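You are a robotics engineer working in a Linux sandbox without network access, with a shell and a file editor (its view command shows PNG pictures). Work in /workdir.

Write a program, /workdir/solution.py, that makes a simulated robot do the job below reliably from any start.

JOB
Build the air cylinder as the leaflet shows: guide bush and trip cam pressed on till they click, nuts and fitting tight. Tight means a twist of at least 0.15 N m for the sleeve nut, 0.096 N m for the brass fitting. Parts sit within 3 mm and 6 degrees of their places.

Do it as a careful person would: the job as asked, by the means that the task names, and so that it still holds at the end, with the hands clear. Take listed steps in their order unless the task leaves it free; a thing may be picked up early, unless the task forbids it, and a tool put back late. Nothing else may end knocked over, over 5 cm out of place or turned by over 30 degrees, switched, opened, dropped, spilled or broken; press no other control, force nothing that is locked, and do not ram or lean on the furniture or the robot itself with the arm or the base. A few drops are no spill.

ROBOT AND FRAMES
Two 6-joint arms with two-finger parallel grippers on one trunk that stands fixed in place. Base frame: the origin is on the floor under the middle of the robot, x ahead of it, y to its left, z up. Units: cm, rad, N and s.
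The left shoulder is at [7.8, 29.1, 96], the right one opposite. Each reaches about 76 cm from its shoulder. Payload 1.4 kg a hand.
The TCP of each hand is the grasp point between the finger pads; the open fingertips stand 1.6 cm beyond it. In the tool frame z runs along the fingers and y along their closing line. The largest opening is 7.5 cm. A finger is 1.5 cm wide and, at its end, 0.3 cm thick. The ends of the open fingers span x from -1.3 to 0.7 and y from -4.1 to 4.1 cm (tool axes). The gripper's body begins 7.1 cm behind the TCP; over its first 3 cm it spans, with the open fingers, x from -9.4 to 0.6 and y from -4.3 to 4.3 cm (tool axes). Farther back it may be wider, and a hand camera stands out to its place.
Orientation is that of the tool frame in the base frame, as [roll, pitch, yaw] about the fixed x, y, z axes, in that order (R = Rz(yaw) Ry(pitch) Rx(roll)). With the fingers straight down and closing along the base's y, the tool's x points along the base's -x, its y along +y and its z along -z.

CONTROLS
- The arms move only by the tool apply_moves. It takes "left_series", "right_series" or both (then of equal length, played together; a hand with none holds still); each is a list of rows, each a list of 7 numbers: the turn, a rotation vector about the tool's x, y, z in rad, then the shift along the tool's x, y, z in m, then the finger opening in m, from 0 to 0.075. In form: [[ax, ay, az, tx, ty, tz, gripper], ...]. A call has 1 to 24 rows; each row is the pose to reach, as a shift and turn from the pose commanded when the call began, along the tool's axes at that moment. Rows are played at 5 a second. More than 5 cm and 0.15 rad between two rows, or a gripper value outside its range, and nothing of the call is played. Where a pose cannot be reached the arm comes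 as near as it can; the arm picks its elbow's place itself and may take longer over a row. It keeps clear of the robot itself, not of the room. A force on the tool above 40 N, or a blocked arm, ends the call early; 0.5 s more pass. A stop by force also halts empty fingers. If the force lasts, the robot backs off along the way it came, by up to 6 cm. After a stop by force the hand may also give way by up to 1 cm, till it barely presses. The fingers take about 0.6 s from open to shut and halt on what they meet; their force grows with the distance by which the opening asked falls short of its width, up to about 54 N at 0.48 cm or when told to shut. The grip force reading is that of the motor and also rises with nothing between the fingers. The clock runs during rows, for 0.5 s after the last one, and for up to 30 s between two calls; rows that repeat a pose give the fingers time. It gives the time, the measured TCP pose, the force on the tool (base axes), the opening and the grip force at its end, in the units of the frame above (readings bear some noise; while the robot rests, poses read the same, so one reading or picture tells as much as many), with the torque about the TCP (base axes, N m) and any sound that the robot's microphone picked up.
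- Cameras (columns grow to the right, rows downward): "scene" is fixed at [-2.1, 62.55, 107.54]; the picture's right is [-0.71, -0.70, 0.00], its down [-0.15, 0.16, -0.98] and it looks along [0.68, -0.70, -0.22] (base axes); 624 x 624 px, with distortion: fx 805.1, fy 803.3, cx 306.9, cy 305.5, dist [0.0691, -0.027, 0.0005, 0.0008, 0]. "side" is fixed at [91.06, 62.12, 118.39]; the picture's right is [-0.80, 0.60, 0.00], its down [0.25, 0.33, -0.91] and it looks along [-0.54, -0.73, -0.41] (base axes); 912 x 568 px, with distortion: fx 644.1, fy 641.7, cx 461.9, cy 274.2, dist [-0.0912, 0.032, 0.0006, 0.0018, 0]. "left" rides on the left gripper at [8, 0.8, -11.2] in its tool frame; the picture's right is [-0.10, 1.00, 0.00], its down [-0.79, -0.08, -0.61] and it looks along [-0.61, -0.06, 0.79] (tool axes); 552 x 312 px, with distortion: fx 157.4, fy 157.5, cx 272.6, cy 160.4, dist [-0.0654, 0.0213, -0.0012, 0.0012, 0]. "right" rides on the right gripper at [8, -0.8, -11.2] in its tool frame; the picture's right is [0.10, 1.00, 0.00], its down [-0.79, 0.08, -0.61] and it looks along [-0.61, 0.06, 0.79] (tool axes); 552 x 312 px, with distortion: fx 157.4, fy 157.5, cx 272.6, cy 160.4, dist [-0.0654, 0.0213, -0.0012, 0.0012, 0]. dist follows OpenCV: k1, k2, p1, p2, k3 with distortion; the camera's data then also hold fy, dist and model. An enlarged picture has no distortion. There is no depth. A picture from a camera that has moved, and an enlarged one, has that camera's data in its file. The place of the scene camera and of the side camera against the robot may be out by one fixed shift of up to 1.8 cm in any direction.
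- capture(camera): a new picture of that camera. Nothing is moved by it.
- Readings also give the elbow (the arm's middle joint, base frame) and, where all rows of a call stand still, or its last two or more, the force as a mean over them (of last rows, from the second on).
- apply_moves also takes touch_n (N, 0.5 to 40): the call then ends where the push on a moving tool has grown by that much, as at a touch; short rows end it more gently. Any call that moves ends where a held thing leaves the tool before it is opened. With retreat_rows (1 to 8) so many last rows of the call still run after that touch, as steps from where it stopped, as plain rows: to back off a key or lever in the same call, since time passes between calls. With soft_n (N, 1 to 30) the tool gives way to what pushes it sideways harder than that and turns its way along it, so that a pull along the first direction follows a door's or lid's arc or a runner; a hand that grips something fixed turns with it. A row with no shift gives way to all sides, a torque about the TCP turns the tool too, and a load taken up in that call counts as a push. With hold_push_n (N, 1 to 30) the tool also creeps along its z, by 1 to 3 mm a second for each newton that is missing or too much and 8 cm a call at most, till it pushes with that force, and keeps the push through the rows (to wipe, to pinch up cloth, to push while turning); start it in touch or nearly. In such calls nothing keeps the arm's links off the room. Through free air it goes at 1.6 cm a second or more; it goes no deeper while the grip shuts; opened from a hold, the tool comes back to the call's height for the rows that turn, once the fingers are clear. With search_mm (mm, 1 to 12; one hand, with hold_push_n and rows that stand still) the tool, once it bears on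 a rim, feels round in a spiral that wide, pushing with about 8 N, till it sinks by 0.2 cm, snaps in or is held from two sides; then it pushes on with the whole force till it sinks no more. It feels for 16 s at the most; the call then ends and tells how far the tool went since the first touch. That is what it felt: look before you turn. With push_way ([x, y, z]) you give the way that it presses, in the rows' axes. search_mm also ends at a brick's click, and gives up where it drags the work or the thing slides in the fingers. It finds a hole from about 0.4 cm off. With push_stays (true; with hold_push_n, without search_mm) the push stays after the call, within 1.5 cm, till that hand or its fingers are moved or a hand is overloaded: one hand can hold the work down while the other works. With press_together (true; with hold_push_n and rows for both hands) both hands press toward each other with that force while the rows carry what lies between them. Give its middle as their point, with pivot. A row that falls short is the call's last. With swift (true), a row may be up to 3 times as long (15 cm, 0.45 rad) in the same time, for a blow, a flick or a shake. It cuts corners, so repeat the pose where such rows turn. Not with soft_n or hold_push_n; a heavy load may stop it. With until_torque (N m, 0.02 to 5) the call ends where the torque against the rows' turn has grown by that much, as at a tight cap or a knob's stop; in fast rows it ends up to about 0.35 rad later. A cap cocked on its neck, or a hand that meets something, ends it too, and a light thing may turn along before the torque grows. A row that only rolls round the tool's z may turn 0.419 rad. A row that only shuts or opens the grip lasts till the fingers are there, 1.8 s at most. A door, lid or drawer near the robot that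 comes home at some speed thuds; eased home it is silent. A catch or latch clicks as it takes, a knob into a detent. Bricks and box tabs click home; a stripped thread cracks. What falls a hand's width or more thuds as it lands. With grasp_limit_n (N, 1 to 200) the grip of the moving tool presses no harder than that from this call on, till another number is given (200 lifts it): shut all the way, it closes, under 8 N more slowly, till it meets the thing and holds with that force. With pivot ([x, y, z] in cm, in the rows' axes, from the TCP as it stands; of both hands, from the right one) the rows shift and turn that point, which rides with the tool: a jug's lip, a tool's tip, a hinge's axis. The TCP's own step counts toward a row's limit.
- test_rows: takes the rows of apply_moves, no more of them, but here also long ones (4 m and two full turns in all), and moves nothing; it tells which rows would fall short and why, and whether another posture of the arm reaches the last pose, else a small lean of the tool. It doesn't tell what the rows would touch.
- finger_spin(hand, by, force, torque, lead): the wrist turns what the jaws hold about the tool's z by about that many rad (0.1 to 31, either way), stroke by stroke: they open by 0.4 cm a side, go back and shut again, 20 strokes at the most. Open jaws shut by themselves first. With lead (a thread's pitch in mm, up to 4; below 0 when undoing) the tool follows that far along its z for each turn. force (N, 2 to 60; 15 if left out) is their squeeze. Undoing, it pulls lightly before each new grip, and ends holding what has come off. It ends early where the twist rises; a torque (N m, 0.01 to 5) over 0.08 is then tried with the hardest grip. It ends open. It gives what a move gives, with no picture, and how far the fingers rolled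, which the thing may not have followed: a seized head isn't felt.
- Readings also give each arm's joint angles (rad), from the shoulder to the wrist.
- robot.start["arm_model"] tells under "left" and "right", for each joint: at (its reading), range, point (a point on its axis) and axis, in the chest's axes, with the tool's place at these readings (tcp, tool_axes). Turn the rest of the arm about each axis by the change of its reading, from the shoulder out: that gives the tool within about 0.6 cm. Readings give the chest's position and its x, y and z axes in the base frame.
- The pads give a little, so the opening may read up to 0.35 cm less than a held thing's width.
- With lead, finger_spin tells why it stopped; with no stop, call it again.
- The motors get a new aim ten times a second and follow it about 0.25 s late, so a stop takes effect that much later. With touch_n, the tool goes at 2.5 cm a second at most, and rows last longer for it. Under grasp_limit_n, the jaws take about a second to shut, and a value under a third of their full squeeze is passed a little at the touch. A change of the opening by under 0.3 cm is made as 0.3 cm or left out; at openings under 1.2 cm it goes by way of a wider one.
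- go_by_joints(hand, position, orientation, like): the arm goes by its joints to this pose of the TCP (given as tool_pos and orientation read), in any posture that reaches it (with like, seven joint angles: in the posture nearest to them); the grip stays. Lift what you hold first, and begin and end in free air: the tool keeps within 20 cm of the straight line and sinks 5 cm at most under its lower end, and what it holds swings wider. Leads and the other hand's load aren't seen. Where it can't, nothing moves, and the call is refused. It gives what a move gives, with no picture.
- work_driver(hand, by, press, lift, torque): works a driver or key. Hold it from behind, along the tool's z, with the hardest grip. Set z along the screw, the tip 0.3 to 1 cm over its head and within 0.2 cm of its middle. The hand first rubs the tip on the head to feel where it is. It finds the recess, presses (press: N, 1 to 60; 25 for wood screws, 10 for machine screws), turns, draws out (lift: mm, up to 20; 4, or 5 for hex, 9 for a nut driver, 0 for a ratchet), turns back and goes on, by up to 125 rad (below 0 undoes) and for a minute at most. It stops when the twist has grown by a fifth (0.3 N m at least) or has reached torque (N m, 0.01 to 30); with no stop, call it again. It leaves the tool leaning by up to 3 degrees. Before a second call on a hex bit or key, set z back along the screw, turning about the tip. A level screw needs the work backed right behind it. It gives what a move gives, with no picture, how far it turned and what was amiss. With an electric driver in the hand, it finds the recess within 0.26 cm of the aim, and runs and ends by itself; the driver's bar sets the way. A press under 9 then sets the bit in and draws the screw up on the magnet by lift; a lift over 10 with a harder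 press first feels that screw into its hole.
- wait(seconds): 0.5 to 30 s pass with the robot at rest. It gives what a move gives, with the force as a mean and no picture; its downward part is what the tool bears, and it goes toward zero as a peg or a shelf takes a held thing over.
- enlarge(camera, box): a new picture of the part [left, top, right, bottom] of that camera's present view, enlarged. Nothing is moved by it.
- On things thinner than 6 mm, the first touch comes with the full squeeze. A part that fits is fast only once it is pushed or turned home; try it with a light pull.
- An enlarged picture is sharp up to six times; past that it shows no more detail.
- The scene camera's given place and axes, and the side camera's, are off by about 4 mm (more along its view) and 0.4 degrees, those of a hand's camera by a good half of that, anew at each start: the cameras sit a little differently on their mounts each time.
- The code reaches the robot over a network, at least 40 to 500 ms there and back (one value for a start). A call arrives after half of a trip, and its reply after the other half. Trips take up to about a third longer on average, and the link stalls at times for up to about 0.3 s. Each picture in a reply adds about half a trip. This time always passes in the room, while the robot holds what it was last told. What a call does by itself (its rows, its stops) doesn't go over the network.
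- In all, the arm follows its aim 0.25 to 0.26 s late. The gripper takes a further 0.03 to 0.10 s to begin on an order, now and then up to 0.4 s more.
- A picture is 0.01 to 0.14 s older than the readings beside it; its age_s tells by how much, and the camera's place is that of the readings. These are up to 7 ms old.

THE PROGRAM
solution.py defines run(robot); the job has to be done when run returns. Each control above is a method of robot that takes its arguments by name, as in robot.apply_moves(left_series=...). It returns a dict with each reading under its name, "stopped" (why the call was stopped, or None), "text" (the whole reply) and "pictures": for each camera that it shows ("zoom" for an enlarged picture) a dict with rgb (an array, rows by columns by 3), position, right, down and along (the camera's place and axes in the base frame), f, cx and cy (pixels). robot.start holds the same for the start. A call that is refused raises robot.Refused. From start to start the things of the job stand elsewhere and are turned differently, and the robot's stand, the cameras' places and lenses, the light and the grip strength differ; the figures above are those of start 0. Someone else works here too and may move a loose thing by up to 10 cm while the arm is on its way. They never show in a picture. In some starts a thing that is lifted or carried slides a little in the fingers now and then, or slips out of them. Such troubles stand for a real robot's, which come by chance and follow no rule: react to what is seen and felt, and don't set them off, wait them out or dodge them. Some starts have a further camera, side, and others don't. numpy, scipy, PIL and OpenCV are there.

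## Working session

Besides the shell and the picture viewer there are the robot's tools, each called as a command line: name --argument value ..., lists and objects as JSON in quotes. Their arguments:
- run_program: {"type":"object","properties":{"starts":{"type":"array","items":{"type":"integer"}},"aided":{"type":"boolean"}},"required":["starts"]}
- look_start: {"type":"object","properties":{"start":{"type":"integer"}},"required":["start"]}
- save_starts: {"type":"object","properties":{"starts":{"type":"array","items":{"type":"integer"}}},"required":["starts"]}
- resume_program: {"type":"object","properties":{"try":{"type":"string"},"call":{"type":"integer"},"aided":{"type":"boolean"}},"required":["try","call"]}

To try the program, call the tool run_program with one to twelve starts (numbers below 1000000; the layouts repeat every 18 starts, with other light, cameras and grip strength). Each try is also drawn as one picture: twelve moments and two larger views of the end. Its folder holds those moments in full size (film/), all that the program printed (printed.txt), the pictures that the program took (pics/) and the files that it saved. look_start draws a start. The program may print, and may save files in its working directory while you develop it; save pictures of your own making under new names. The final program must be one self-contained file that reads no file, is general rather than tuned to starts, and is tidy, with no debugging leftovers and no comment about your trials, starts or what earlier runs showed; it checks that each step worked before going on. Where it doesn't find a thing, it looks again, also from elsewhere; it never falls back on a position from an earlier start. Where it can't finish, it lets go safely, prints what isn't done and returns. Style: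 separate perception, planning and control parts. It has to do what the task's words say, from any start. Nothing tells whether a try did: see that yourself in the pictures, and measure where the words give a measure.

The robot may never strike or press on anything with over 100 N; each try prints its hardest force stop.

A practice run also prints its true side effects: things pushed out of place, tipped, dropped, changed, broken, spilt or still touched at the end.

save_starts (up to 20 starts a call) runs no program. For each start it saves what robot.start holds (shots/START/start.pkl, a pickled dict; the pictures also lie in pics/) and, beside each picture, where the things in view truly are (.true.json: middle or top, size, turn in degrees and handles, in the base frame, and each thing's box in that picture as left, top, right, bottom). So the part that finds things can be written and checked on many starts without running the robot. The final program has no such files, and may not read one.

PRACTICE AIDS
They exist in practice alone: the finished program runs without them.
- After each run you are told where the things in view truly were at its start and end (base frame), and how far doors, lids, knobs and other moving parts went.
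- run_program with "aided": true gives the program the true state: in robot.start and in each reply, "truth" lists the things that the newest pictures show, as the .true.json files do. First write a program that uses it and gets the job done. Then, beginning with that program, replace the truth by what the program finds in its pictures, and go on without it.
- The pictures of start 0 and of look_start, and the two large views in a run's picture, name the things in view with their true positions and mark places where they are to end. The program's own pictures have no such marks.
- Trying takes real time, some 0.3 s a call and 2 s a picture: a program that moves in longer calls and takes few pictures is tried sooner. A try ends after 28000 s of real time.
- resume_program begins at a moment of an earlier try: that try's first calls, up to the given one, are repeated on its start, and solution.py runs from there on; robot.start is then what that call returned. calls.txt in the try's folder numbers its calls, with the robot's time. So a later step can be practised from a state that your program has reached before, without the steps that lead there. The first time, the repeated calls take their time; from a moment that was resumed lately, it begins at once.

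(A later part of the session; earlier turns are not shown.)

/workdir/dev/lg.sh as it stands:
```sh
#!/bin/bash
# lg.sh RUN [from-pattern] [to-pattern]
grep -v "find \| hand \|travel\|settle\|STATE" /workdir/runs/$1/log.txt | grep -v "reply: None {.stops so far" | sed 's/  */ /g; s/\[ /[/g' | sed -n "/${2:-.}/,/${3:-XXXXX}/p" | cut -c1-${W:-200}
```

```bash
cd /workdir && W=190 dev/lg.sh 025_start64 "STEP 24 " | head -90; cat src/90_job.py
```

```text
4754 2054 #1189 STEP 24 screw on a brass fitting
4754 2054 #1189 misfit brass fitting 39.60 
4755 2054 #1189 PLAN brass fitting 0.7 [r t39 l-50 r2 c0.1 at [8.9 -14.3 0.9]] [r t49 l-50 r4 c0.3 at [0. -6.4 4.4]]
4766 2062 #1194 lying brass fitting merit 0.84 [0.204 0.307 0.015 -0. -0. 0.013] | at [9.09 -13.98 0.89] tilt 89.8 | true [9.1 -13.9 0.9] tilt 90
4766 2062 #1194 misfit brass fitting 39.45 
4766 2062 #1194 PLAN brass fitting 0.7 [r t39 l-50 r2 c0.1 at [9.1 -14. 0.9]] [r t49 l-50 r4 c0.3 at [0. -6.4 4.4]]
4773 2066 #1198 lying brass fitting merit 0.91 [-0.013 -0.037 0.004 0.002 0.004 -0.015] | at [9.08 -14.01 0.89] tilt 89.6 | true [9.1 -13.9 0.9] tilt 90
4780 2073 #1202 grip width 1.62 of 1.80 force 53.5
4791 2079 #1207 held brass fitting merit 0.99 n 305 [-0.105 0.079 0.478 -0.025 0.152 -0.023] | at [0.18 -5.94 7.98] tilt 8.0 | true [0.2 -6.3 8.3] tilt 1
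4795 2082 #1210 held brass fitting merit 0.97 n 319 [0.007 0.007 -0.004 -0.002 0.007 -0.002] | at [0.34 -6.55 5.69] tilt 1.0 | true [0.4 -6.9 6.1] tilt 9
4802 2087 #1214 peck [0. 0.] sunk 0.45 off [0.105 0.074] F [-1.4, 0.7, 1.3] | at [0.1 -6.33 4.34] tilt 0.6 | true [0.1 -6.5 4.8] tilt 9
4804 2087 #1216 held brass fitting merit 0.92 n 322 [0.018 0.008 -0.024 -0.004 0.002 -0.004] | at [0.14 -6.29 4.48] tilt 1.0 | true [0.1 -6.5 4.8] tilt 9
4804 2087 #1216 insert 0 miss [0.144 0.136 0.026] tilt 0.02 F [-1.4, 0.7, 1.3]
4816 2090 #1220 rival 0.36 against 0.46 misfit 0.59 against 2.12
4816 2090 #1220 lying brass fitting merit 0.36 [0.019 0.147 -0.136 0.063 -0.053 -0. ] | at [0.02 -6.25 4.31] tilt 4.7 | true [0.4 -4.6 4.1] tilt 90
4834 2101 #1226 rival 0.25 against 0.30 misfit 0.35 against 3.23
4834 2101 #1226 lying brass fitting merit 0.25 [0.069 0.054 0.078 0.031 -0.035 -0. ] | at [0.07 -6.35 4.53] tilt 2.7 | true [0.4 -4.6 4.1] tilt 90
4834 2101 #1226 SETBACK the brass fitting is not where it should be
4917 2151 #1275 misfit brass fitting 18.38 
5000 2151 #1275 PLAN brass fitting 14.4 [r t58 l-150 r16 c3.1 at [0.7 -3.8 3.4]] [r t38 l-150 r2 c0.2 at [-16. -22.5 1.2]]
5026 2187 #1279 rival 0.33 against 0.44 misfit 0.44 against 19.03
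5026 2187 #1279 lying brass fitting merit 0.33 [-0.551 -2.597 1.321 0.864 -2.525 -0.393] | at [0.11 -6.38 4.5 ] tilt 3.5 | true [0.4 -4.6 4.1] tilt 90
5036 2193 #1284 rival 0.24 against 0.43 misfit 0.34 against 16.04
5036 2193 #1284 lying brass fitting merit 0.43 [-0.199 0.039 0.63 0.408 0.072 0.209] | at [0.46 -3.75 3.8 ] tilt 128.7 | true [0.4 -4.6 4.1] tilt 90
5036 2193 #1284 SETBACK the brass fitting is not where it should be
5102 2240 #1333 misfit brass fitting 7.21 
5113 2240 #1333 PLAN brass fitting 2.8 [r t48 l-30 r16 c1.9 at [0.4 -4.3 3.6]] [r t29 l-30 r4 c0.0 at [0. -6.4 4.4]]
5134 2265 #1338 rival 0.34 against 0.77 misfit 0.37 against 20.01
5134 2265 #1338 lying brass fitting merit 0.77 [0.042 0.4 0.031 -2.826 -1.162 -0.622] | at [0.49 -3.88 3.36] tilt 160.5 | true [0.4 -4.6 4.1] tilt 90
5134 2265 #1338 misfit brass fitting 20.01 
5143 2265 #1338 PLAN brass fitting 12.4 [r t39 l160 r2 c2.7 at [0.5 -3.9 3.4]] [r t20 l160 r2 c0.7 at [-7. -22.5 1.6]]
5158 2280 #1341 rival 0.69 against 0.50 misfit 0.53 against 19.69
5158 2280 #1341 lying brass fitting merit 0.69 [-0.594 -2.634 1.075 2.769 0.587 0.203] | at [-0.11 -6.52 4.44] tilt 0.4 | true [0.4 -4.6 4.1] tilt 90
5158 2280 #1341 misfit brass fitting 0.53 IN
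5160 2280 #1341 STROKE [r t19 l-20 r4 c0.8 at [0. -6.4 4.4]] 0.26 -0.92
5172 2286 #1345 rival 0.28 against 0.36 misfit 0.69 against 1.05
5172 2286 #1345 lying brass fitting merit 0.28 [0.047 -0.082 0.019 -0.001 0. -0. ] | at [-0.06 -6.6 4.46] tilt 0.4 | true [0.4 -4.6 4.1] tilt 90
5185 2293 #1349 rival 0.22 against 0.40 misfit 0.49 against 4.50
5185 2293 #1349 lying brass fitting merit 0.40 [0.129 0.363 -0.651 0.376 -0.497 -0.002] | at [0.02 -6.15 3.79] tilt 36.1 | true [0.4 -4.6 4.1] tilt 90
5185 2293 #1349 SETBACK the brass fitting is not where it should be
5284 2335 #1396 misfit brass fitting 19.54 
5289 2335 #1396 PLAN brass fitting 8.1 [r t40 l120 r2 c2.9 at [0.6 -4.3 3.3]] [r t29 l120 r2 c0.1 at [5. -22.5 0.9]]
5322 2353 #1402 rival 0.58 against 0.52 misfit 0.26 against 19.45
5322 2353 #1402 lying brass fitting merit 0.58 [-0.581 -2.218 1.139 -2.746 -0.275 -0.277] | at [-0.01 -6.48 4.4 ] tilt 0.9 | true [0.4 -4.6 4.1] tilt 90
5322 2353 #1402 misfit brass fitting 0.26 IN
5324 2353 #1402 STROKE [r t59 l60 r4 c0.6 at [0. -6.4 4.4]] 0.59 -0.79
5333 2364 #1406 rival 0.44 against 0.61 misfit 0.53 against 1.07
5333 2364 #1406 lying brass fitting merit 0.61 [-0.255 -0.108 0.032 -0.153 -0.045 -0. ] | at [-0.26 -6.58 4.43] tilt 8.3 | true [0.4 -4.6 4.1] tilt 90
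5341 2371 #1410 grip width 0.81 of 1.80 force 29.4
5346 2376 #1414 SETBACK the fingers did not close on the brass fitting
5348 2376 #1414 STROKE [r t19 l-20 r4 c0.8 at [0. -6.4 4.4]] 0.26 -0.92
5358 2384 #1419 rival 0.22 against 0.29 misfit 0.58 against 0.95
5358 2384 #1419 lying brass fitting merit 0.22 [0.012 0.021 0.147 0.008 -0.017 -0. ] | at [0.01 -6.38 4.58] tilt 1.1 | true [-0.1 -4.6 4.1] tilt 90
5366 2391 #1423 rival 0.23 against 0.39 misfit 0.42 against 4.32
5366 2391 #1423 lying brass fitting merit 0.39 [-0.441 0.068 0.155 0.384 -0.467 0. ] | at [-0.44 -6.33 4.59] tilt 34.6 | true [-0.1 -4.6 4.1] tilt 90
5366 2391 #1423 SETBACK the brass fitting is not where it should be
5426 2436 #1470 misfit brass fitting 22.19 
5430 2436 #1470 PLAN brass fitting 7.7 [r t61 l-120 r4 c2.5 at [-0.4 -5.2 3.2]] [r t29 l-120 r2 c0.5 at [-7. -22.5 0.9]]
5446 2457 #1476 rival 0.47 against 0.49 misfit 0.96 against 21.44
5446 2457 #1476 lying brass fitting merit 0.47 [0.637 -1.069 1.3 0.655 3.059 -0.011] | at [0.25 -6.25 4.51] tilt 1.5 | true [-0.1 -4.6 4.1] tilt 90
5446 2457 #1476 misfit brass fitting 0.96 IN
5448 2457 #1476 STROKE [r t59 l60 r4 c0.5 at [0. -6.4 4.4]] 0.59 -0.79
5455 2464 #1479 rival 0.41 against 0.55 misfit 0.26 against 1.78
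5455 2464 #1479 lying brass fitting merit 0.55 [-0.336 0.381 -0.188 -0.103 -0.081 0.005] | at [-0.09 -5.87 4.32] tilt 7.3 | true [-0.1 -4.6 4.1] tilt 90
5465 2472 #1483 grip width 1.66 of 1.80 force 16.4
5471 2474 #1484 turn 0.78 total 0.8 height 0.16 limit 0.21 False off [0.004 0.063 -0.048] F [-0.3, 0.2, 0.3] T [0.01, 0.02, 0.05] | true [1.2 -5.4 4.1] yaw -57.0 tilt 90 
5491 2484 #1488 grip width 0.00 of 1.80 force 0.0
5498 2490 #1492 SETBACK the fingers did not close on the brass fitting
5500 2490 #1492 STROKE [r t19 l-20 r4 c1.1 at [0. -6.4 4.3]] 0.26 -0.92
5510 2499 #1497 rival 0.29 against 0.27 misfit 0.82 against 0.94
5510 2499 #1497 lying brass fitting merit 0.29 [0.16 0.187 -0.019 -0.016 -0.052 -0. ] | at [0.16 -6.21 4.29] tilt 3.1 | true [0.3 -4.4 4.1] tilt 90
5516 2506 #1501 rival 0.24 against 0.32 misfit 0.64 against 2.62
5516 2506 #1501 lying brass fitting merit 0.24 [0.132 0.139 0.135 -0.026 0.002 0. ] | at [0.13 -6.26 4.45] tilt 1.5 | true [0.3 -4.4 4.1] tilt 90
5516 2506 #1501 SETBACK the brass fitting is not where it should be
5577 2552 #1549 misfit brass fitting 20.50 
5582 2552 #1549 PLAN brass fitting 7.0 [r t46 l120 r16 c1.5 at [0.5 -4.6 3.3]] [r t29 l120 r2 c0.1 at [5. -22.5 0.9]]
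5604 2572 #1554 rival 0.32 against 0.52 misfit 0.27 against 19.90
5604 2572 #1554 lying brass fitting merit 0.52 [-0.141 -0.248 0.151 -0.038 -0.082 0.01 ] | at [0.38 -4.85 3.47] tilt 159.6 | true [0.3 -4.4 4.1] tilt 90
5604 2572 #1554 misfit brass fitting 19.90 
5608 2572 #1554 PLAN brass fitting 6.8 [r t46 l120 r16 c1.3 at [0.4 -4.8 3.5]] [r t29 l120 r2 c0.1 at [5. -22.5 0.9]]
5623 2580 #1558 rival 0.34 against 0.54 misfit 0.29 against 19.89
5623 2580 #1558 lying brass fitting merit 0.54 [-0.133 -0.012 -0.035 0.01 -0.009 0.005] | at [0.25 -4.86 3.43] tilt 159.6 | true [0.3 -4.4 4.1] tilt 90
5649 2594 #1564 grip width 2.15 of 1.80 force 53.3
5672 2605 #1569 held brass fitting merit 0.54 n 265 [-0.088 -0.127 -0.055 0.009 0.211 0.01 ] | at [4.94 -22.06 3.5 ] tilt 101.6 | true [4.8 -22.6 3.3] tilt 148
5673 2605 #1569 held brass fitting merit 0.58 n 240 [-0.199 -0.085 0.306 -0.017 0.352 -0.033] | at [4.9 -21.79 3.24] tilt 109.7 | true [4.8 -22.6 3.3] tilt 148
5673 2605 #1569 SETBACK the brass fitting has moved in the fingers
5673 2605 #1569 FROM HAND brass fitting spills [r t11 l132 r2 c0.0 at [-16. -22.5 1.7]]
5685 2609 #1573 held brass fitting merit 0.52 n 284 [-0.075 0.024 0.144 0.003 -0.007 0.003] | at [-15.91 -22.72 3.96] tilt 120.6 | true [-16.5 -23.1 4.2] tilt 146
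5686 2609 #1573 held brass fitting merit 0.61 n 365 [0.422 0.164 -0.054 -0.056 0.16 -0.065] | at [-16.37 -23. 4.06] tilt 130.0 | true [-16.5 -23.1 4.2] tilt 146
5703 2616 #1580 lying brass fitting merit 0.31 [-0.123 -0.368 0.008 -0.041 0.069 0.036] | at [-16.12 -22.97 1.65] tilt 124.8 | true [-15.2 -23.3 0.9] tilt 90


# =============================================================================================
# The job
# =============================================================================================

class Job:
    """Builds the cylinder step by step. A step that meets a setback is taken up again from what is then seen."""

    ATTEMPTS, MOVES = 10, 8

    def __init__(self, robot):
        pictures = robot.start["pictures"]
        kit_origin = find_kit([View(camera, picture, camera_pose(picture)) for camera, picture in pictures.items()])
        self.rig, self.scene = Rig(robot, kit_origin), Scene()
        eyes = Eyes(self.rig, self.scene)
        self.surveyor = Surveyor(self.rig, eyes, self.scene, kit_origin)
        self.inspector = Inspector(eyes, self.scene, self.surveyor)
        self.handler = Handler(self.scene, self.surveyor, self.inspector)
        self.fastener = Fastener(self.rig, self.scene, self.handler, self.inspector)
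        self.clicks_before = {}

    def steps(self):
        """What is to be done, in the leaflet's order, as words and an action."""
        steps, nuts = [("look over the table", self.surveyor.survey)], [p for p in PLACES if p.kind is NUT]
        for place in PLACES:
            name = place.kind.name
            if place.twist:
                words, action = f"screw on a {name}", self.screw_on
            elif place.travel:
                words, action = f"press on the {name}", self.press_on
            else:
                words, action = f"put in a {name}", self.seat if place.kind is SPRING else self.put_in
            steps.append((words, functools.partial(action, place)))
            if place is nuts[-1]:
                steps += [("tighten a sleeve nut", functools.partial(self.tighten, nuts[index]))
                          for index in (3, 0, 1, 2) * 2]
        return steps + [("take the hands clear", self.clear_away)]

    def carry_out(self, action):
        """Takes a step, again and again if need be. Tells whether it worked."""
        for _ in range(self.ATTEMPTS):
            try:
                action()
                return True
            except Setback as setback:
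                print(f"Setback: {setback}.")
                note("SETBACK", setback)
        return False

    def loose_part_for(self, place):
        """The loose part that lies nearest to a place. While any part is missing, the table is looked over first."""
        def known():
            return [part for part in self.scene.loose() if part.kind is place.kind and part.pose is not None]

        if self.scene.needs_search() or not known():
            self.surveyor.survey()
        if not known():
            raise Setback(f"no {place.kind.name} is to be seen")
        return min(known(), key=lambda part: norm(part.pose[:3, 3] - place.pose[:3, 3]))

    def is_in(self, part, place, leniency):
        """Tells whether a loose part is seen to rest in a place, and if so notes that."""
        if place.misfit(part.pose) < leniency and not part.inspected:
            nearer = min(self.rig.arms, key=lambda arm: norm(transform(arm.kinematics.base, arm.chain.base)))
            self.inspector.look_again(nearer, part, [part.pose])
        part.place = place if place.misfit(part.pose) < leniency else None
        note("misfit", part.kind.name, "%.2f" % place.misfit(part.pose), "IN" if part.place else "")
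        return part.place is place

    def put_in(self, place):
        """Brings a part to rest in a place, unless one is there. Gives that part."""
        for _ in range(self.MOVES):
            arm = self.rig.holder()
            part = self.scene.part_in(place) or (arm.held if arm else self.loose_part_for(place))
            if part.place or (not arm and self.is_in(part, place, 1 + 0.15 * np.clip(part.insertions - 1, 0, 3))):
                return part
            carriage = Carriage(place, self.rig.arms, self.scene.bodies(part))
            source, target = ((None, carriage.from_hand(arm, arm.good_grip)) if arm
                              else carriage.first_move(part.pose) or (None, None))
            if not target:
                if not arm and self.is_in(part, place, 1.6):
                    return part
                part.doubted = not arm
                raise Setback(f"no way is found to bring the {part.kind.name} to its place")
            if arm or self.handler.take(part, source):
                self.handler.deliver(target)
        raise Setback(f"the {place.kind.name} is not yet in its place")

    def seat(self, place):
        """Puts in the spring. It may lodge on the boss that is to centre it, and is then set off that."""
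        for _ in range(self.MOVES):
            part = self.put_in(place)
            if part.pose[2, 3] - place.pose[2, 3] < 0.25:
                return
            hold = pinching_hold(part, self.rig.arms, self.scene.bodies(part))
            if not hold:
                break
            self.handler.reseat(part, hold)
        raise Setback("the spring has not gone down")

    def press_on(self, place):
        clicks = self.clicks_before.setdefault(place, self.rig.clicks)
        part = self.put_in(place)
        if self.rig.clicks == clicks:
            self.fastener.press(part)

    def screw_on(self, place):
        part = self.put_in(place)
        (self.fastener.run_down if place.kind is NUT else self.fastener.tighten)(part)

    def tighten(self, place):
        self.fastener.tighten(self.put_in(place))

    def clear_away(self):
        """Sets down what a hand still holds, and parks both arms."""
        arm = self.rig.holder()
        if arm:
            place = next(place for place in PLACES if place.kind is arm.held.kind)
            hold = Carriage(place, self.rig.arms, self.scene.bodies()).from_hand(arm, to_place=False)
            if hold:
                self.handler.deliver(hold)
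        for arm in self.rig.arms:
            self.surveyor.park(arm)


def run(robot):
    job = Job(robot)
    steps = job.steps()
    for index, (words, action) in enumerate(steps):
        note("STEP", index, words)
        trace_step(job, index)
        if not job.carry_out(action):
            job.carry_out(job.clear_away)
            left = collections.Counter(words for words, _ in steps[index:-1] or steps[-1:])
            print("Not done:", "; ".join(words + f" ({count} times)" * (count > 1) for words, count in left.items()) + ".")
            return
    print("The cylinder is built.")
```

```bash
cd /workdir && cat src/85_handling.py src/87_fastening.py
```

```text
# =============================================================================================
# Control: taking parts up and setting them down
# =============================================================================================

def carried_along(kind, old, new, free_tilt=0.0):
    """The least rigid motion that takes a part from one pose to one like another; a tilt up to free_tilt is left."""
    turn = rotation_vector(swing(old[:3, 2], new[:3, 2]))
    matrix = rotation(turn * max(0.0, 1 - free_tilt / (norm(turn) + 1e-9)))
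    if not kind.round:
        x, y, _ = new[:3, :3].T @ matrix @ old[:3, 0]
        matrix = rotation(new[:3, 2] * (np.pi / 4 - (np.arctan2(y, x) + np.pi / 4) % (np.pi / 2))) @ matrix
    return shifted(turned(np.eye(4), matrix, old[:3, 3]), new[:3, 3] - old[:3, 3])


class Handler:
    """Takes parts up, and sets them down under the cameras' guidance."""

    TOUCH, DOWN, HOVER, PROBE = 15, 0.25, 0.45, 0.75
    SPOTS = [radius * heading(2 * np.pi * index / count)
             for radius, count in ((0, 1), (0.22, 6), (0.44, 10)) for index in range(count)]

    def __init__(self, scene, surveyor, inspector):
        self.scene, self.surveyor, self.inspector = scene, surveyor, inspector

    def go_over(self, hold):
        self.surveyor.go(hold.arm, hold.arm.kinematics.angles(hold.top), hold.opening)

    @contextlib.contextmanager
    def visit(self, hold):
        """Brings the hand over a hold, and up from it again whatever happens there."""
        arm = hold.arm
        try:
            self.go_over(hold)
            yield arm
        except Setback:
            arm.shunned.append(hold.tool)
            raise
        finally:
            way_up = hold.top[:3, 3] - arm.pose[:3, 3]
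            if way_up[2] > 0.3 and norm(way_up[:2]) < 3:
                if not arm.held and not arm.open(hold.opening):
                    self.free_fingers(hold)
                arm.glide(shifted(arm.pose, Z_AXIS * way_up[2]), step=0.9)

    @staticmethod
    def free_fingers(hold):
        """Takes fingers that have opened against something back to where they have room, or else eases them off it."""
        arm = hold.arm
        arm.glide(shifted(hold.tool, Z_AXIS * max(0.0, arm.pose[2, 3] - hold.tool[2, 3])), step=0.3)
        if not arm.open(hold.opening):
            arm.open(max(arm.opening - 0.3, hold.width + 0.1))

    def see_under(self, hold, part, poses):
        """Finds how a part lies under the hand that is over a hold."""
        if not self.inspector.look(hold.arm, part, poses):
            self.inspector.look_again(hold.arm, part, poses)
            self.go_over(hold)
            self.inspector.look(hold.arm, part, [part.pose])

    def reach(self, hold, tool, tolerance):
        """Takes the open hand from over a hold down to about that hold."""
        arm = hold.arm
        if hold.rise > 3:
            arm.glide(shifted(tool, Z_AXIS * hold.rise))
        arm.glide(shifted(tool, -Z_AXIS * 0.07), step=0.5, touch_n=self.TOUCH)
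        if arm.pose[2, 3] - tool[2, 3] > 0.4:
            raise Setback("the fingers met something on their way down")
        arm.settle(tool, tolerance)

    def grip(self, part, hold):
        """Grips a part from over a hold, unless it lies otherwise than that was planned for. Tells whether it did."""
        arm, kind, planned = hold.arm, part.kind, part.pose
        self.see_under(hold, part, [planned] + [planned @ FLIP] * (kind in (NUT, BUSH, CAM, FITTING)))
        change = carried_along(kind, planned, part.pose)
        if norm(transform(change, hold.tool[:3, 3]) - hold.tool[:3, 3]) > 0.3 or change[:3, :3].trace() < 2.99:
            return False
        change = change @ frame(planned[:3, 3] - hold.station.pose[:3, 3])
        self.reach(hold, change @ hold.tool, (0.12, 0.12, 0.09 if kind.height < 2 else 0.15))
        held_pose = inverse(arm.pose) @ change @ hold.station.pose
        held_pose[1, 3] = (inverse(hold.tool) @ hold.station.pose)[1, 3]
        if not arm.shut(kind.squeeze, hold.width):
            part.doubted = True
            raise Setback(f"the fingers did not close on the {kind.name}")
        arm.held, arm.held_pose, arm.good_grip, part.pose = part, held_pose, True, None
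        return True

    def take(self, part, hold):
        """Takes a part up, if it lies as the hold was planned for. Tells whether it did."""
        with self.visit(hold):
            return self.grip(part, hold)

    def aim(self, hold):
        """The pose of the tool that brings the held part to a station, as the part now sits in the fingers."""
        arm, station = hold.arm, hold.station
        tool = carried_along(station.kind, hold.tool @ arm.held_pose, station.pose, 0.04 / station.kind.height) @ hold.tool
        if not is_free(arm, tool, hold.width, station.room, -0.1, 0.02):
            raise Setback(f"the {station.kind.name} has moved in the fingers")
        return tool

    def deliver(self, hold):
        """Takes the held part to a station, lets it go there and sees where it has come to rest."""
        part, place = hold.arm.held, hold.station.place
        with self.visit(hold) as arm:
            if not any(self.inspector.see_held(arm, place) for _ in range(2)) and place:
                arm.good_grip, part.misses = False, part.misses + 1
                raise Setback(f"the {part.kind.name} cannot be made out in the fingers")
            try:
                (self.insert if place else self.lower)(hold)
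                arm.held = None
                arm.open(hold.opening)
            finally:
                if not arm.held:
                    pose = arm.pose @ arm.held_pose
                    part.pose, part.inspected = place.rest if place else hold.station.pose, False
                    part.insertions += bool(place)
        poses = [pose]
        if place:
            heights = [0, pose[2, 3] - place.rest[2, 3], place.depth]
            poses = [shifted(place.rest, Z_AXIS * height) for index, height in enumerate(heights)
                     if all(abs(height - other) > 0.4 for other in heights[:index])]
        self.inspector.see_landed(arm, part, poses, place)

    def lower(self, hold):
        """Stands the held part on the mat."""
        arm, tool = hold.arm, self.aim(hold)
        arm.glide(shifted(tool, Z_AXIS * 0.3), step=0.5, touch_n=self.TOUCH)
        if not arm.stop:
            arm.settle(shifted(tool, Z_AXIS * 0.3), (0.3, 0.3, 0.15))
            arm.glide(tool)

    def insert(self, hold):
        """Lowers the held part into its place, till it can be let go."""
        arm, place, goal = hold.arm, hold.station.place, hold.station.pose
        drop = goal[2, 3] - place.rest[2, 3]
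        mouth = max(place.depth - drop, 0)
        for attempt in range(3):
            if attempt or hold.rise > mouth + 2.5:
                arm.glide(shifted(self.aim(hold), Z_AXIS * (mouth + 1)), step=0.8)
                self.inspector.see_held(arm, place, 0.15, 0.05)
            if mouth < 0.15:
                arm.glide(self.aim(hold), step=0.5, touch_n=self.TOUCH)
            elif not self.feel_down(hold, mouth):
                continue
            if drop > place.caught:
                self.centre(arm, goal, place)
            self.inspector.see_held(arm, None, 0.1, 0.03)
            pose = arm.pose @ arm.held_pose
            miss = transform(pose, arm.held.kind.foot) - transform(goal, arm.held.kind.foot)
            note("insert", attempt, "miss", miss, "tilt %.2f" % np.arccos(min(1, pose[2, 2])), "F", arm.reading("wrist_force"))
            if miss[2] < max(place.caught - drop, self.DOWN) and norm(miss[:2]) < 0.45 and pose[2, 2] > 0.96:
                return
        arm.good_grip = False
        raise Setback(f"the {place.kind.name} does not go in")

    def feel_down(self, hold, mouth):
        """Takes the held part through a mouth at a height over a hold, and on down. Tells whether it went in."""
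        arm, place, tool = hold.arm, hold.station.place, self.aim(hold)
        entry = shifted(tool, self.scene.guide_offset(place, place.mouth))
        over = shifted(entry, Z_AXIS * (mouth + self.HOVER))
        arm.glide(shifted(over, Z_AXIS * 0.5), shifted(over, Z_AXIS * 0.25), over, step=0.7)
        arm.settle(over, (0.06, 0.06, 0.15), transform(arm.held_pose, place.kind.foot))
        spot = self.peck(arm, entry, mouth, self.SPOTS)
        if spot is not None and mouth > self.PROBE - 0.2:
            low = shifted(tool, spot + self.scene.guide_offset(place, place.mouth - mouth) - Z_AXIS * 0.2 * (place.travel > 0))
            arm.glide(low, step=0.5, touch_n=self.TOUCH)
            if arm.pose[2, 3] - tool[2, 3] > self.DOWN + 0.1:
                way_on = self.peck(arm, low, arm.pose[2, 3] - low[2, 3], self.SPOTS[1:7])
                arm.glide(shifted(low, 0 if way_on is None else way_on), step=0.5, touch_n=self.TOUCH)
        return spot is not None

    def peck(self, arm, tool, level, spots):
        """Lowers the held part past a level over a pose of the tool, at one spot after another round that pose,
        till nothing holds it up. Gives the shift to that spot, or None."""
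        before = []
        for spot in spots:
            at = shifted(tool, spot + Z_AXIS * level)
            high, low = shifted(at, Z_AXIS * self.HOVER), shifted(at, -Z_AXIS * min(self.PROBE, level + 0.3))
            higher = shifted(high, Z_AXIS * 0.25)
            arm.glide(*([*before, higher, high] if spot.any() else []), low, low, step=0.4)
            note("peck", spot[:2], "sunk %.2f" % (at[2, 3] - arm.pose[2, 3]), "off", (arm.pose - at)[:2, 3], "F", arm.reading("wrist_force"), trace_truth(arm.held.kind, arm.pose @ arm.held_pose))
            if at[2, 3] - arm.pose[2, 3] > min(0.37, level / 2):
                return spot
            before = [higher]
        return None

    def centre(self, arm, goal, place):
        """Brings the foot of the held part right over a place, at the height of a goal, to let it fall from there."""
        kind = arm.held.kind
        goal = shifted(goal, self.scene.guide_offset(place, place.rest[2, 3] - kind.height / 2))
        for _ in range(3):
            self.inspector.see_held(arm, None, 0.1, 0.03)
            tool = carried_along(kind, arm.pose @ arm.held_pose, goal, 0.1 / kind.height) @ arm.pose
            foot = transform(arm.held_pose, kind.foot)
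            note("centre", transform(arm.pose, foot) - transform(goal, kind.foot))
            if norm((transform(arm.pose, foot) - transform(goal, kind.foot)) / (0.07, 0.07, 0.25)) < 1:
                break
            arm.settle(shifted(tool, transform(goal, kind.foot) - transform(tool, foot)), (0.05, 0.05, 0.2), foot)

    def reseat(self, part, hold):
        """Lifts a part that has lodged just over its place a little, and lets it fall from the middle."""
        place, lodged = part.place, part.pose
        with self.visit(hold) as arm:
            part.place = None
            if not self.grip(part, hold):
                return
            try:
                arm.glide(shifted(arm.pose, Z_AXIS * 0.5), step=0.3)
                self.centre(arm, frame(lodged[:3, 3] * Z_AXIS + Z_AXIS * 0.25), place)
            finally:
                arm.held, part.pose, part.inspected = None, lodged, False
        self.inspector.see_landed(arm, part, [place.rest, lodged], place)


# =============================================================================================
# Control: pressing and screwing
# =============================================================================================

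class Wrench:
    """A hand that screws a part on, stroke by stroke.

    height is how far the part should still be above its place, and turned how far the fingers have
    taken it round.
    """

    def __init__(self, stroke, part):
        self.stroke, self.part, self.arm = stroke, part, stroke.hold.arm
        shift = part.pose[:3, 3] - part.place.pose[:3, 3]
        self.centre = part.place.pose[:3, 3] + np.clip(shift, -0.1, 0.1) * [1, 1, 0]
        self.seated_tool = shifted(stroke.hold.tool, self.centre - stroke.hold.station.pose[:3, 3])
        self.height = float(np.clip(shift[2], 0, part.place.travel))
        self.loose, self.angle, self.turned = self.height > part.place.travel - 0.15, 0.0, 0.0

    def tool(self, angle, push=0.0):
        return turned(shifted(self.seated_tool, Z_AXIS * (self.height - push)), rotation(Z_AXIS * angle), self.centre)

    def arc(self, end, step, push=0.0):
        """Poses on the way round to an angle, a step apart; closer where the joints would else be too fast to follow."""
        angles = np.linspace(self.angle, end, 40)
        joints = self.arm.kinematics.rough_angles(np.array([self.tool(angle) for angle in angles]))[:, :4]
        way = np.cumsum(np.r_[0, np.maximum(1.3 * np.abs(np.diff(joints, axis=0)).max(1), np.abs(np.diff(angles)))])
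        angles = np.interp(np.linspace(0, way[-1], int(way[-1] / step) + 2), way, angles)
        return [self.tool(angle, push) for angle in angles[1:-1]] + [self.tool(end)]

    def measure_angle(self):
        middle = (self.stroke.start + self.stroke.end) / 2
        self.angle = middle + difference(self.arm.pose, self.tool(middle))[5]

    def regrip(self, angle):
        """Opens the fingers, swings to an angle and grips; gently, while the part may still come off its thread."""
        arm, stroke = self.arm, self.stroke
        if self.loose and self.turned < 1.5:
            arm.open(stroke.opening)
            if self.turned:
                arm.glide(*self.arc(angle, 0.1))
                arm.settle(self.tool(angle), (0.12, 0.12, 0.15))
            gripped = arm.shut(20, stroke.hold.width)
        else:
            way = [arm.command, *arm.commands_through(self.arc(angle, 0.25), 3.0, 0.3)]
            gripped = arm.shut(HARDEST, stroke.hold.width, way + way[-1:] * 4, stroke.opening, swift=True)
        self.measure_angle()
        if not gripped:
            raise Setback(f"the fingers did not close on the {self.part.kind.name}")

    def turn(self, start, torque, most=np.inf):
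        """Makes one stroke from an angle, of at most so much. Gives its length and whether the torque ended it."""
        self.regrip(start)
        start, push = self.angle, 0.25 if self.loose and self.turned < 4 else 0.12
        self.arm.glide(*self.arc(max(self.stroke.end, start - most), 0.135, push), turn_step=0.149, until_torque=torque)
        self.measure_angle()
        length, stop = max(0.0, start - self.angle), self.arm.stop
        self.turned, self.height = self.turned + length, max(0.0, self.height - length * PITCH / (2 * np.pi))
        note("turn", "%.2f total %.1f height %.2f" % (length, self.turned, self.height), "limit %.2f" % torque, bool(stop), "off", difference(self.arm.pose, self.tool(self.angle))[:3], "F", self.arm.reading("wrist_force"), "T", self.arm.reading("torque"), trace_truth(self.part.kind, self.part.pose, self.arm))
        if stop and "torque" not in stop and "out of reach" not in stop:
            raise Setback(f"a stroke on the {self.part.kind.name} was stopped")
        return length, "torque" in stop

    def let_go(self):
        self.arm.open(self.stroke.opening)
        self.arm.glide(*self.arc(0.0, 0.135), turn_step=0.149)


class Fastener:
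    """Presses and screws home the parts that rest in their places."""

    STRADDLE, SHORT, GUARD_TORQUE, EARLY = 1.5, 0.08, 0.12, 0.45

    def __init__(self, rig, scene, handler, inspector):
        self.rig, self.scene, self.handler, self.inspector = rig, scene, handler, inspector

    def see_in_place(self, hold, part):
        """Finds a part from over a hold. One that isn't fast yet, and has left its place, is loose again."""
        place = part.place
        poses = [part.pose] + [pose for pose in (place.rest, place.pose) if abs(pose[2, 3] - part.pose[2, 3]) > 0.3]
        if part.fast:
            self.inspector.look(hold.arm, part, poses)
            return
        part.place = None
        self.handler.see_under(hold, part, poses)
        if place.misfit(part.pose) > 2:
            raise Setback(f"the {part.kind.name} has left its place")
        part.place = place

    def press(self, part):
        """Presses a part down, harder and harder, till it clicks."""
        hold, clicks = pressing_hold(part.place, self.rig.arms, self.scene.bodies(part)), self.rig.clicks
        if not hold:
            raise Setback(f"no hand can press the {part.kind.name}")
        with self.handler.visit(hold) as arm:
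            self.see_in_place(hold, part)
            tool = shifted(hold.tool, (part.pose - hold.station.pose)[:3, 3])
            top = part.pose[:3, 3] + Z_AXIS * part.kind.height / 2
            self.handler.reach(hold, tool, (0.07, 0.07, 0.15))
            arm.open(self.STRADDLE if part.kind is BUSH else 0.3)
            arm.glide(shifted(tool, -Z_AXIS * 0.35), step=0.2)
            arm.bear_down(top, (14, 18, 22, 26, 30))
            arm.glide(tool)
            if self.rig.clicks == clicks:
                raise Setback(f"the {part.kind.name} does not click")
        part.pose, part.fast = part.place.pose, True
        self.see_in_place(hold, part)

    @contextlib.contextmanager
    def wrench_on(self, part):
        """Puts a hand round a threaded part; afterwards takes it off and sees the part."""
        height = np.clip(part.pose[2, 3] - part.place.pose[2, 3], 0.15, part.place.travel)
        stroke = best_stroke(part.place, height, self.rig.arms, self.scene.bodies(part))
        if not stroke:
            raise Setback(f"no hand can turn the {part.kind.name}")
        note("STROKE", describe(stroke.hold), "%.2f %.2f" % (stroke.start, stroke.end))
        with self.handler.visit(stroke.hold):
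            self.see_in_place(stroke.hold, part)
            wrench = Wrench(stroke, part)
            self.handler.reach(stroke.hold, wrench.tool(0.0), (0.1, 0.1, 0.15))
            try:
                yield wrench
            finally:
                wrench.let_go()
                part.pose = shifted(part.place.pose, Z_AXIS * wrench.height)
        self.see_in_place(stroke.hold, part)

    @staticmethod
    def check_height(part, most):
        if part.pose[2, 3] - part.place.pose[2, 3] > most:
            raise Setback(f"the {part.kind.name} has not gone down")
        part.fast = True

    def run_down(self, part):
        """Screws a nut on till it is about to bear, since one that bears alone would tip the cap."""
        with self.wrench_on(part) as wrench:
            early_stops = 0
            while wrench.height > self.SHORT + 0.005 and early_stops < 3:
                length, stopped = wrench.turn(wrench.stroke.start, self.GUARD_TORQUE * (1 + early_stops / 2),
                                              (wrench.height - self.SHORT) * 2 * np.pi / PITCH)
                if stopped and wrench.height < 0.2:
                    break
                early_stops = early_stops + 1 if length < self.EARLY else 0
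        self.check_height(part, 0.25)

    def tighten(self, part):
        """Screws a part on till the twist stops two strokes running. Gives how far it went.

        Where no stop comes though the part must be down, the fingers slip first, and less twist is asked.
        """
        with self.wrench_on(part) as wrench:
            stroke, stops, slipped = wrench.stroke, 0, 0
            enough = (wrench.height / PITCH + 1) * 2 * np.pi
            for _ in range(int(enough / (stroke.start - stroke.end)) + 12):
                start = max(stroke.end + 0.8, (stroke.start + stroke.end) / 2) if stops else stroke.start
                torque = part.place.twist * (2.2, 1.6, 1.15)[min(slipped // 2, 2)]
                length, stopped = wrench.turn(min(start, stroke.start), torque)
                slipped += wrench.turned > enough and not stopped
                stops = stops + 1 if stopped and length < self.EARLY else int(stopped)
                if stops == 2:
                    break
            else:
                raise Setback(f"the {part.kind.name} does not get tight")
        self.check_height(part, 0.17)
        return wrench.turned
```

```bash
cd /workdir && grep -n "" runs/025_start64/log.txt | sed -n '880,915p' | sed 's/  */ /g' | cut -c1-260; ls runs/025_start64/fits | wc -l; ls runs/025_start64/fits | sed -n '1,5p'; cat src/75_eyes.py
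```

```text
880:4754 2054 #1189 STEP 24 screw on a brass fitting
881:4754 2054 #1189 STATE 24
882:4754 2054 #1189 misfit brass fitting 39.60 
883:4755 2054 #1189 PLAN brass fitting 0.7 [r t39 l-50 r2 c0.1 at [ 8.9 -14.3 0.9]] [r t49 l-50 r4 c0.3 at [ 0. -6.4 4.4]]
884:4761 2062 #1191 travel right 3 q [0.406 0.66 1.8 0.148 0.564 0.736] lag [-0.256 -0.129 0.144 -0.001 -0.004 -0.003]
885:4762 2062 #1193 hand right doubt 0.14 share 0.75 found 264 [ 0.045 -0.013 -0.021 -0.001 -0. 0.001]
886:4766 2062 #1194 lying brass fitting merit 0.84 [ 0.204 0.307 0.015 -0. -0. 0.013] | at [ 9.09 -13.98 0.89] tilt 89.8 | true [ 9.1 -13.9 0.9] tilt 90
887:4766 2062 #1194 misfit brass fitting 39.45 
888:4766 2062 #1194 PLAN brass fitting 0.7 [r t39 l-50 r2 c0.1 at [ 9.1 -14. 0.9]] [r t49 l-50 r4 c0.3 at [ 0. -6.4 4.4]]
889:4769 2066 #1195 travel right 2 q [0.409 0.681 1.77 0.158 0.556 0.727] lag [ 0.014 0.029 -0.096 -0.002 0.002 -0.001]
890:4770 2066 #1197 hand right doubt 0.14 share 0.77 found 276 [ 0.041 0.028 -0.068 -0.002 0. -0.004]
891:4773 2066 #1198 lying brass fitting merit 0.91 [-0.013 -0.037 0.004 0.002 0.004 -0.015] | at [ 9.08 -14.01 0.89] tilt 89.6 | true [ 9.1 -13.9 0.9] tilt 90
892:4775 2070 #1199 settle right [-0.197 -0.073 0.11 ]
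893:4777 2071 #1200 settle right [ 0.114 0.007 -0.058]
894:4779 2072 #1201 settle right [ 0.047 -0.056 -0.029]
895:4780 2073 #1202 grip width 1.62 of 1.80 force 53.5
896:4787 2079 #1204 travel right 3 q [ 0.107 0.664 1.927 0.365 -0.843 1.656] lag [ 0.173 0.086 -0.05 -0.007 0.002 0.001]
897:4790 2079 #1207 hand right doubt 0.14 share 0.59 found 566 [-0.158 0.112 0.034 -0.001 -0.002 0.004]
898:4791 2079 #1207 held brass fitting merit 0.99 n 305 [-0.105 0.079 0.478 -0.025 0.152 -0.023] | at [ 0.18 -5.94 7.98] tilt 8.0 | true [ 0.2 -6.3 8.3] tilt 1
899:4795 2082 #1210 hand right doubt 0.14 share 0.56 found 190 [ 0.081 -0.139 -0.027 -0.001 0. -0.003]
900:4795 2082 #1210 held brass fitting merit 0.97 n 319 [ 0.007 0.007 -0.004 -0.002 0.007 -0.002] | at [ 0.34 -6.55 5.69] tilt 1.0 | true [ 0.4 -6.9 6.1] tilt 9
901:4796 2083 #1211 settle right [-0.121 0.023 -0.042]
902:4798 2085 #1212 settle right [-0.039 -0.055 -0.009]
903:4800 2086 #1213 settle right [-0.042 -0.03 -0.013]
904:4802 2087 #1214 peck [0. 0.] sunk 0.45 off [0.105 0.074] F [-1.4, 0.7, 1.3] | at [ 0.1 -6.33 4.34] tilt 0.6 | true [ 0.1 -6.5 4.8] tilt 9
905:4804 2087 #1216 hand right doubt 0.14 share 0.58 found 200 [-0.025 -0.019 0.104 0.002 -0.001 -0.001]
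906:4804 2087 #1216 held brass fitting merit 0.92 n 322 [ 0.018 0.008 -0.024 -0.004 0.002 -0.004] | at [ 0.14 -6.29 4.48] tilt 1.0 | true [ 0.1 -6.5 4.8] tilt 9
907:4804 2087 #1216 insert 0 miss [0.144 0.136 0.026] tilt 0.02 F [-1.4, 0.7, 1.3]
908:4814 2090 #1220 hand right doubt 0.14 share 0.57 found 238 [-0.076 -0.068 -0.018 -0. -0.001 -0.001]
909:4816 2090 #1220 rival 0.36 against 0.46 misfit 0.59 against 2.12
910:4816 2090 #1220 lying brass fitting merit 0.36 [ 0.019 0.147 -0.136 0.063 -0.053 -0. ] | at [ 0.02 -6.25 4.31] tilt 4.7 | true [ 0.4 -4.6 4.1] tilt 90
911:4826 2101 #1223 travel right 3 q [ 0.312 0.935 0.866 1.08 -0.033 -0.275] lag [ 0.242 0.197 -0.129 0.008 0.001 -0.005]
912:4828 2101 #1225 hand right doubt 0.15 share 0.54 found 259 [-0.072 0.041 -0.005 -0.001 0. 0.002]
913:4834 2101 #1226 rival 0.25 against 0.30 misfit 0.35 against 3.23
914:4834 2101 #1226 lying brass fitting merit 0.25 [ 0.069 0.054 0.078 0.031 -0.035 -0. ] | at [ 0.07 -6.35 4.53] tilt 2.7 | true [ 0.4 -4.6 4.1] tilt 90
915:4834 2101 #1226 SETBACK the brass fitting is not where it should be
151
0054.jpg
0059.jpg
0067.jpg
0074.jpg
0081.jpg


# =============================================================================================
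# Control: taking pictures
# =============================================================================================

def box_around(view, points):
    """The smallest sharp enlargement of a view that holds the points."""
    pixels = view.project(points)
    low, high = pixels.min(0), pixels.max(0)
    half = view.size * np.clip(((high - low) / view.size).max(), 1 / 6, 1) / 2
    middle = np.clip((low + high) / 2, half, view.size - half)
    return np.r_[middle - half, middle + half]


def tiles(view, points, zoom, most):
    """A few enlargements that together hold most of the points that a view shows."""
    pixels = view.project(points[~hidden_by(view.blockers, points, view.eye)])
    pixels, half = pixels[view.shows(pixels)], view.size / zoom / 2
    middles, boxes = np.clip(pixels, half, view.size - half), []
    while len(boxes) < most and len(pixels) > 0.04 * len(points):
        holds = (np.abs(pixels - middles[:, None]) < 0.94 * half).all(2)
        best = int(np.argmax(holds.sum(1)))
        boxes.append(np.r_[middles[best] - half, middles[best] + half])
        pixels = pixels[~holds[best]]
    return boxes


class Eyes:
    """Takes pictures and gives them as views posed in the kit frame."""

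    GOOD_SHARE = 0.42
    LANDMARKS = np.vstack([shape.edge_points(Z_AXIS * 50, 2.0)[0] for shape in (PATTERN, FIXTURE)])

    def __init__(self, rig, scene):
        self.rig, self.scene, self.fixed = rig, scene, {}

    def picture(self, camera, box=None):
        """A picture of a camera, or of a box in its view. A hand's picture also tells where the arm has crept to."""
        if box is None:
            picture = self.rig.call("capture", camera=camera)["pictures"][camera]
        else:
            picture = self.rig.call("enlarge", camera=camera, box=[int(round(edge)) for edge in box])["pictures"]["zoom"]
        for arm in self.rig.arms:
            if arm.side == camera:
                arm.follow(camera_pose(picture) @ inverse(arm.given_mount))
        return picture

    def enlarge(self, view, box):
        return View(view.camera, self.picture(view.camera, box), view.pose, view.blockers)

    def robot_bodies(self):
        return [body for arm in self.rig.arms for body in arm.bodies()]

    def calibrate_mount(self, arm):
        """Finds how the hand's camera sits against the fingers."""
        layout, pictures, openings = View(arm.side, self.rig.robot.start["pictures"][arm.side], arm.mount), [], []
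        for opening in (FULL_OPENING, 5.0, 2.0):
            arm.open(opening)
            half = arm.opening / 2 + 1.2
            box = box_around(layout, [(0, side * half, z) for side in (-1, 1) for z in (-2, 2.6)])
            pictures.append(self.picture(arm.side, box))
            openings.append(arm.opening)
        arm.mount = fit_mount(pictures, openings, arm.mount).pose

    def find_pose(self, views, information, doubt, **bodies):
        """Fits the camera of views; where it may be far off, from several first guesses."""
        guess = views[0].pose
        if doubt > 1.6:
            fits = []
            for shift in ((0, 0, 0), (2, 0, 0), (-2, 0, 0), (0, 2, 0), (0, -2, 0)):
                views[0].pose = shifted(guess, shift)
                aimed = aim_at_mat(views[0], 0.12) if bodies.get("carried") else views[0].pose
                fits.append(fit_camera(views[:1], aimed, information, narrowing(2.0, 0.15), **bodies))
                if sum(fit.share > max(0.55, fits[-1].share - 0.02) for fit in fits) > 1:
                    break
            guess, doubt = max(fits, key=lambda fit: fit.share).pose, 0.4
        fit = fit_camera(views, guess, information, narrowing(max(doubt, 0.3), 0.07), **bodies)
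        for enough, looseness, tolerance in ((0.55, 9, max(2 * doubt, 0.7)), (0.48, 100, 1.5)):
            if fit.share < enough:
                loose = fit_camera(views, guess, information / looseness, narrowing(tolerance, 0.07), **bodies)
                fit = loose if loose.share > fit.share + 0.05 * np.log10(looseness) else fit
        return fit

    def steady_views(self, arm, choose_boxes, blockers):
        """A hand camera's whole picture and the enlargements that choose_boxes(view) asks for, all from one place."""
        for _ in range(2):
            picture, first_pose = self.picture(arm.side), arm.pose
            wide = View(arm.side, picture, first_pose @ arm.mount, blockers)
            views = [wide] + [self.enlarge(wide, box) for box in choose_boxes(wide)]
            if norm((arm.pose - first_pose)[:3, 3]) < 0.06 or len(views) > 3:
                break
        return views

    def from_hand(self, arm, choose_boxes):
        """Views of a hand's camera, as steady_views gives them. The arm's kinematics learn from them."""
        own = finger_bodies(np.eye(4), arm.opening) + [(PALM, np.eye(4))]
        load = [(arm.held.kind.shape, arm.held_pose)] if arm.held else []
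        others = self.rig.other(arm).bodies()
        views = self.steady_views(arm, choose_boxes, others + [(shape, arm.pose @ place) for shape, place in own])

        angles, camera = arm.angles, arm.pose @ arm.mount
        lever = np.eye(6)
        lever[:3, 3:] = -cross_matrix(camera[:3, 3] - arm.pose[:3, 3])
        covariance = lever @ arm.kinematics.uncertainty(angles) @ lever.T
        doubt = 2.5 * Fit(camera, covariance, 0, 0).spread_at(camera[:3, 3] * [1, 1, 0] + 10 * camera[:3, 2] * [1, 1, 0])
        views[0].pose, views[0].blockers = camera, others
        fit = self.find_pose(views, np.linalg.inv(covariance), doubt, **self.scene.landmarks_and_occluders(),
                             carried=[(shape, inverse(arm.mount) @ place) for shape, place in own + load])
        note("hand", arm.side, "doubt %.2f share %.2f found %d" % (doubt, fit.share, fit.found), difference(fit.pose, camera))
        if fit.share > self.GOOD_SHARE and fit.found > 40:
            back = np.linalg.inv(lever)
            arm.kinematics.learn(angles, fit.pose @ inverse(arm.mount), back @ fit.covariance @ back.T)
        tool = arm.pose
        for view in views:
            view.pose, view.blockers = tool @ arm.mount, others + [(shape, tool @ place) for shape, place in own]
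        return views

    def overview(self, camera, kit_origin, area):
        """A fixed camera's views of an area; none while its pose cannot be found from them."""
        picture, known = self.picture(camera), self.fixed.get(camera)
        given = shifted(camera_pose(picture), -kit_origin)
        wide = View(camera, picture, known.pose if known else given, self.robot_bodies())
        views = [wide] + [self.enlarge(wide, box) for box in tiles(wide, area, 2.2, 3)]
        if not known:
            fit = self.find_pose(views, stiffness(2.5, 0.01), 3.0)
            note("fixed", camera, "share %.2f found %d" % (fit.share, fit.found), difference(fit.pose, given))
            if fit.share < self.GOOD_SHARE or fit.found < 150:
                return []
            for view in views:
                view.pose = fit.pose
            self.fixed[camera] = wide
        return views

    def from_fixed(self, points):
        """Enlarged views of points from those fixed cameras that see some of them."""
        views, blockers = [], self.robot_bodies()
        for wide in self.fixed.values():
            wide.blockers = blockers
            if (wide.shows(wide.project(points)) & ~hidden_by(blockers, points, wide.eye)).mean() > 0.15:
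                views.append(self.enlarge(wide, box_around(wide, points)))
        return views

    def on(self, arm, points):
        """Views of points, from an arm's hand and from the fixed cameras. High over the mat, the hand's camera
        also takes a closer look at the fixture, to be sure of its own place."""
        def choose_boxes(wide):
            boxes = [box_around(wide, points)] if wide.shows(wide.project(points)).any() else []
            return boxes + tiles(wide, self.LANDMARKS, 3, int(points[:, 2].mean() > 8))

        return self.from_hand(arm, choose_boxes) + self.from_fixed(points)
```

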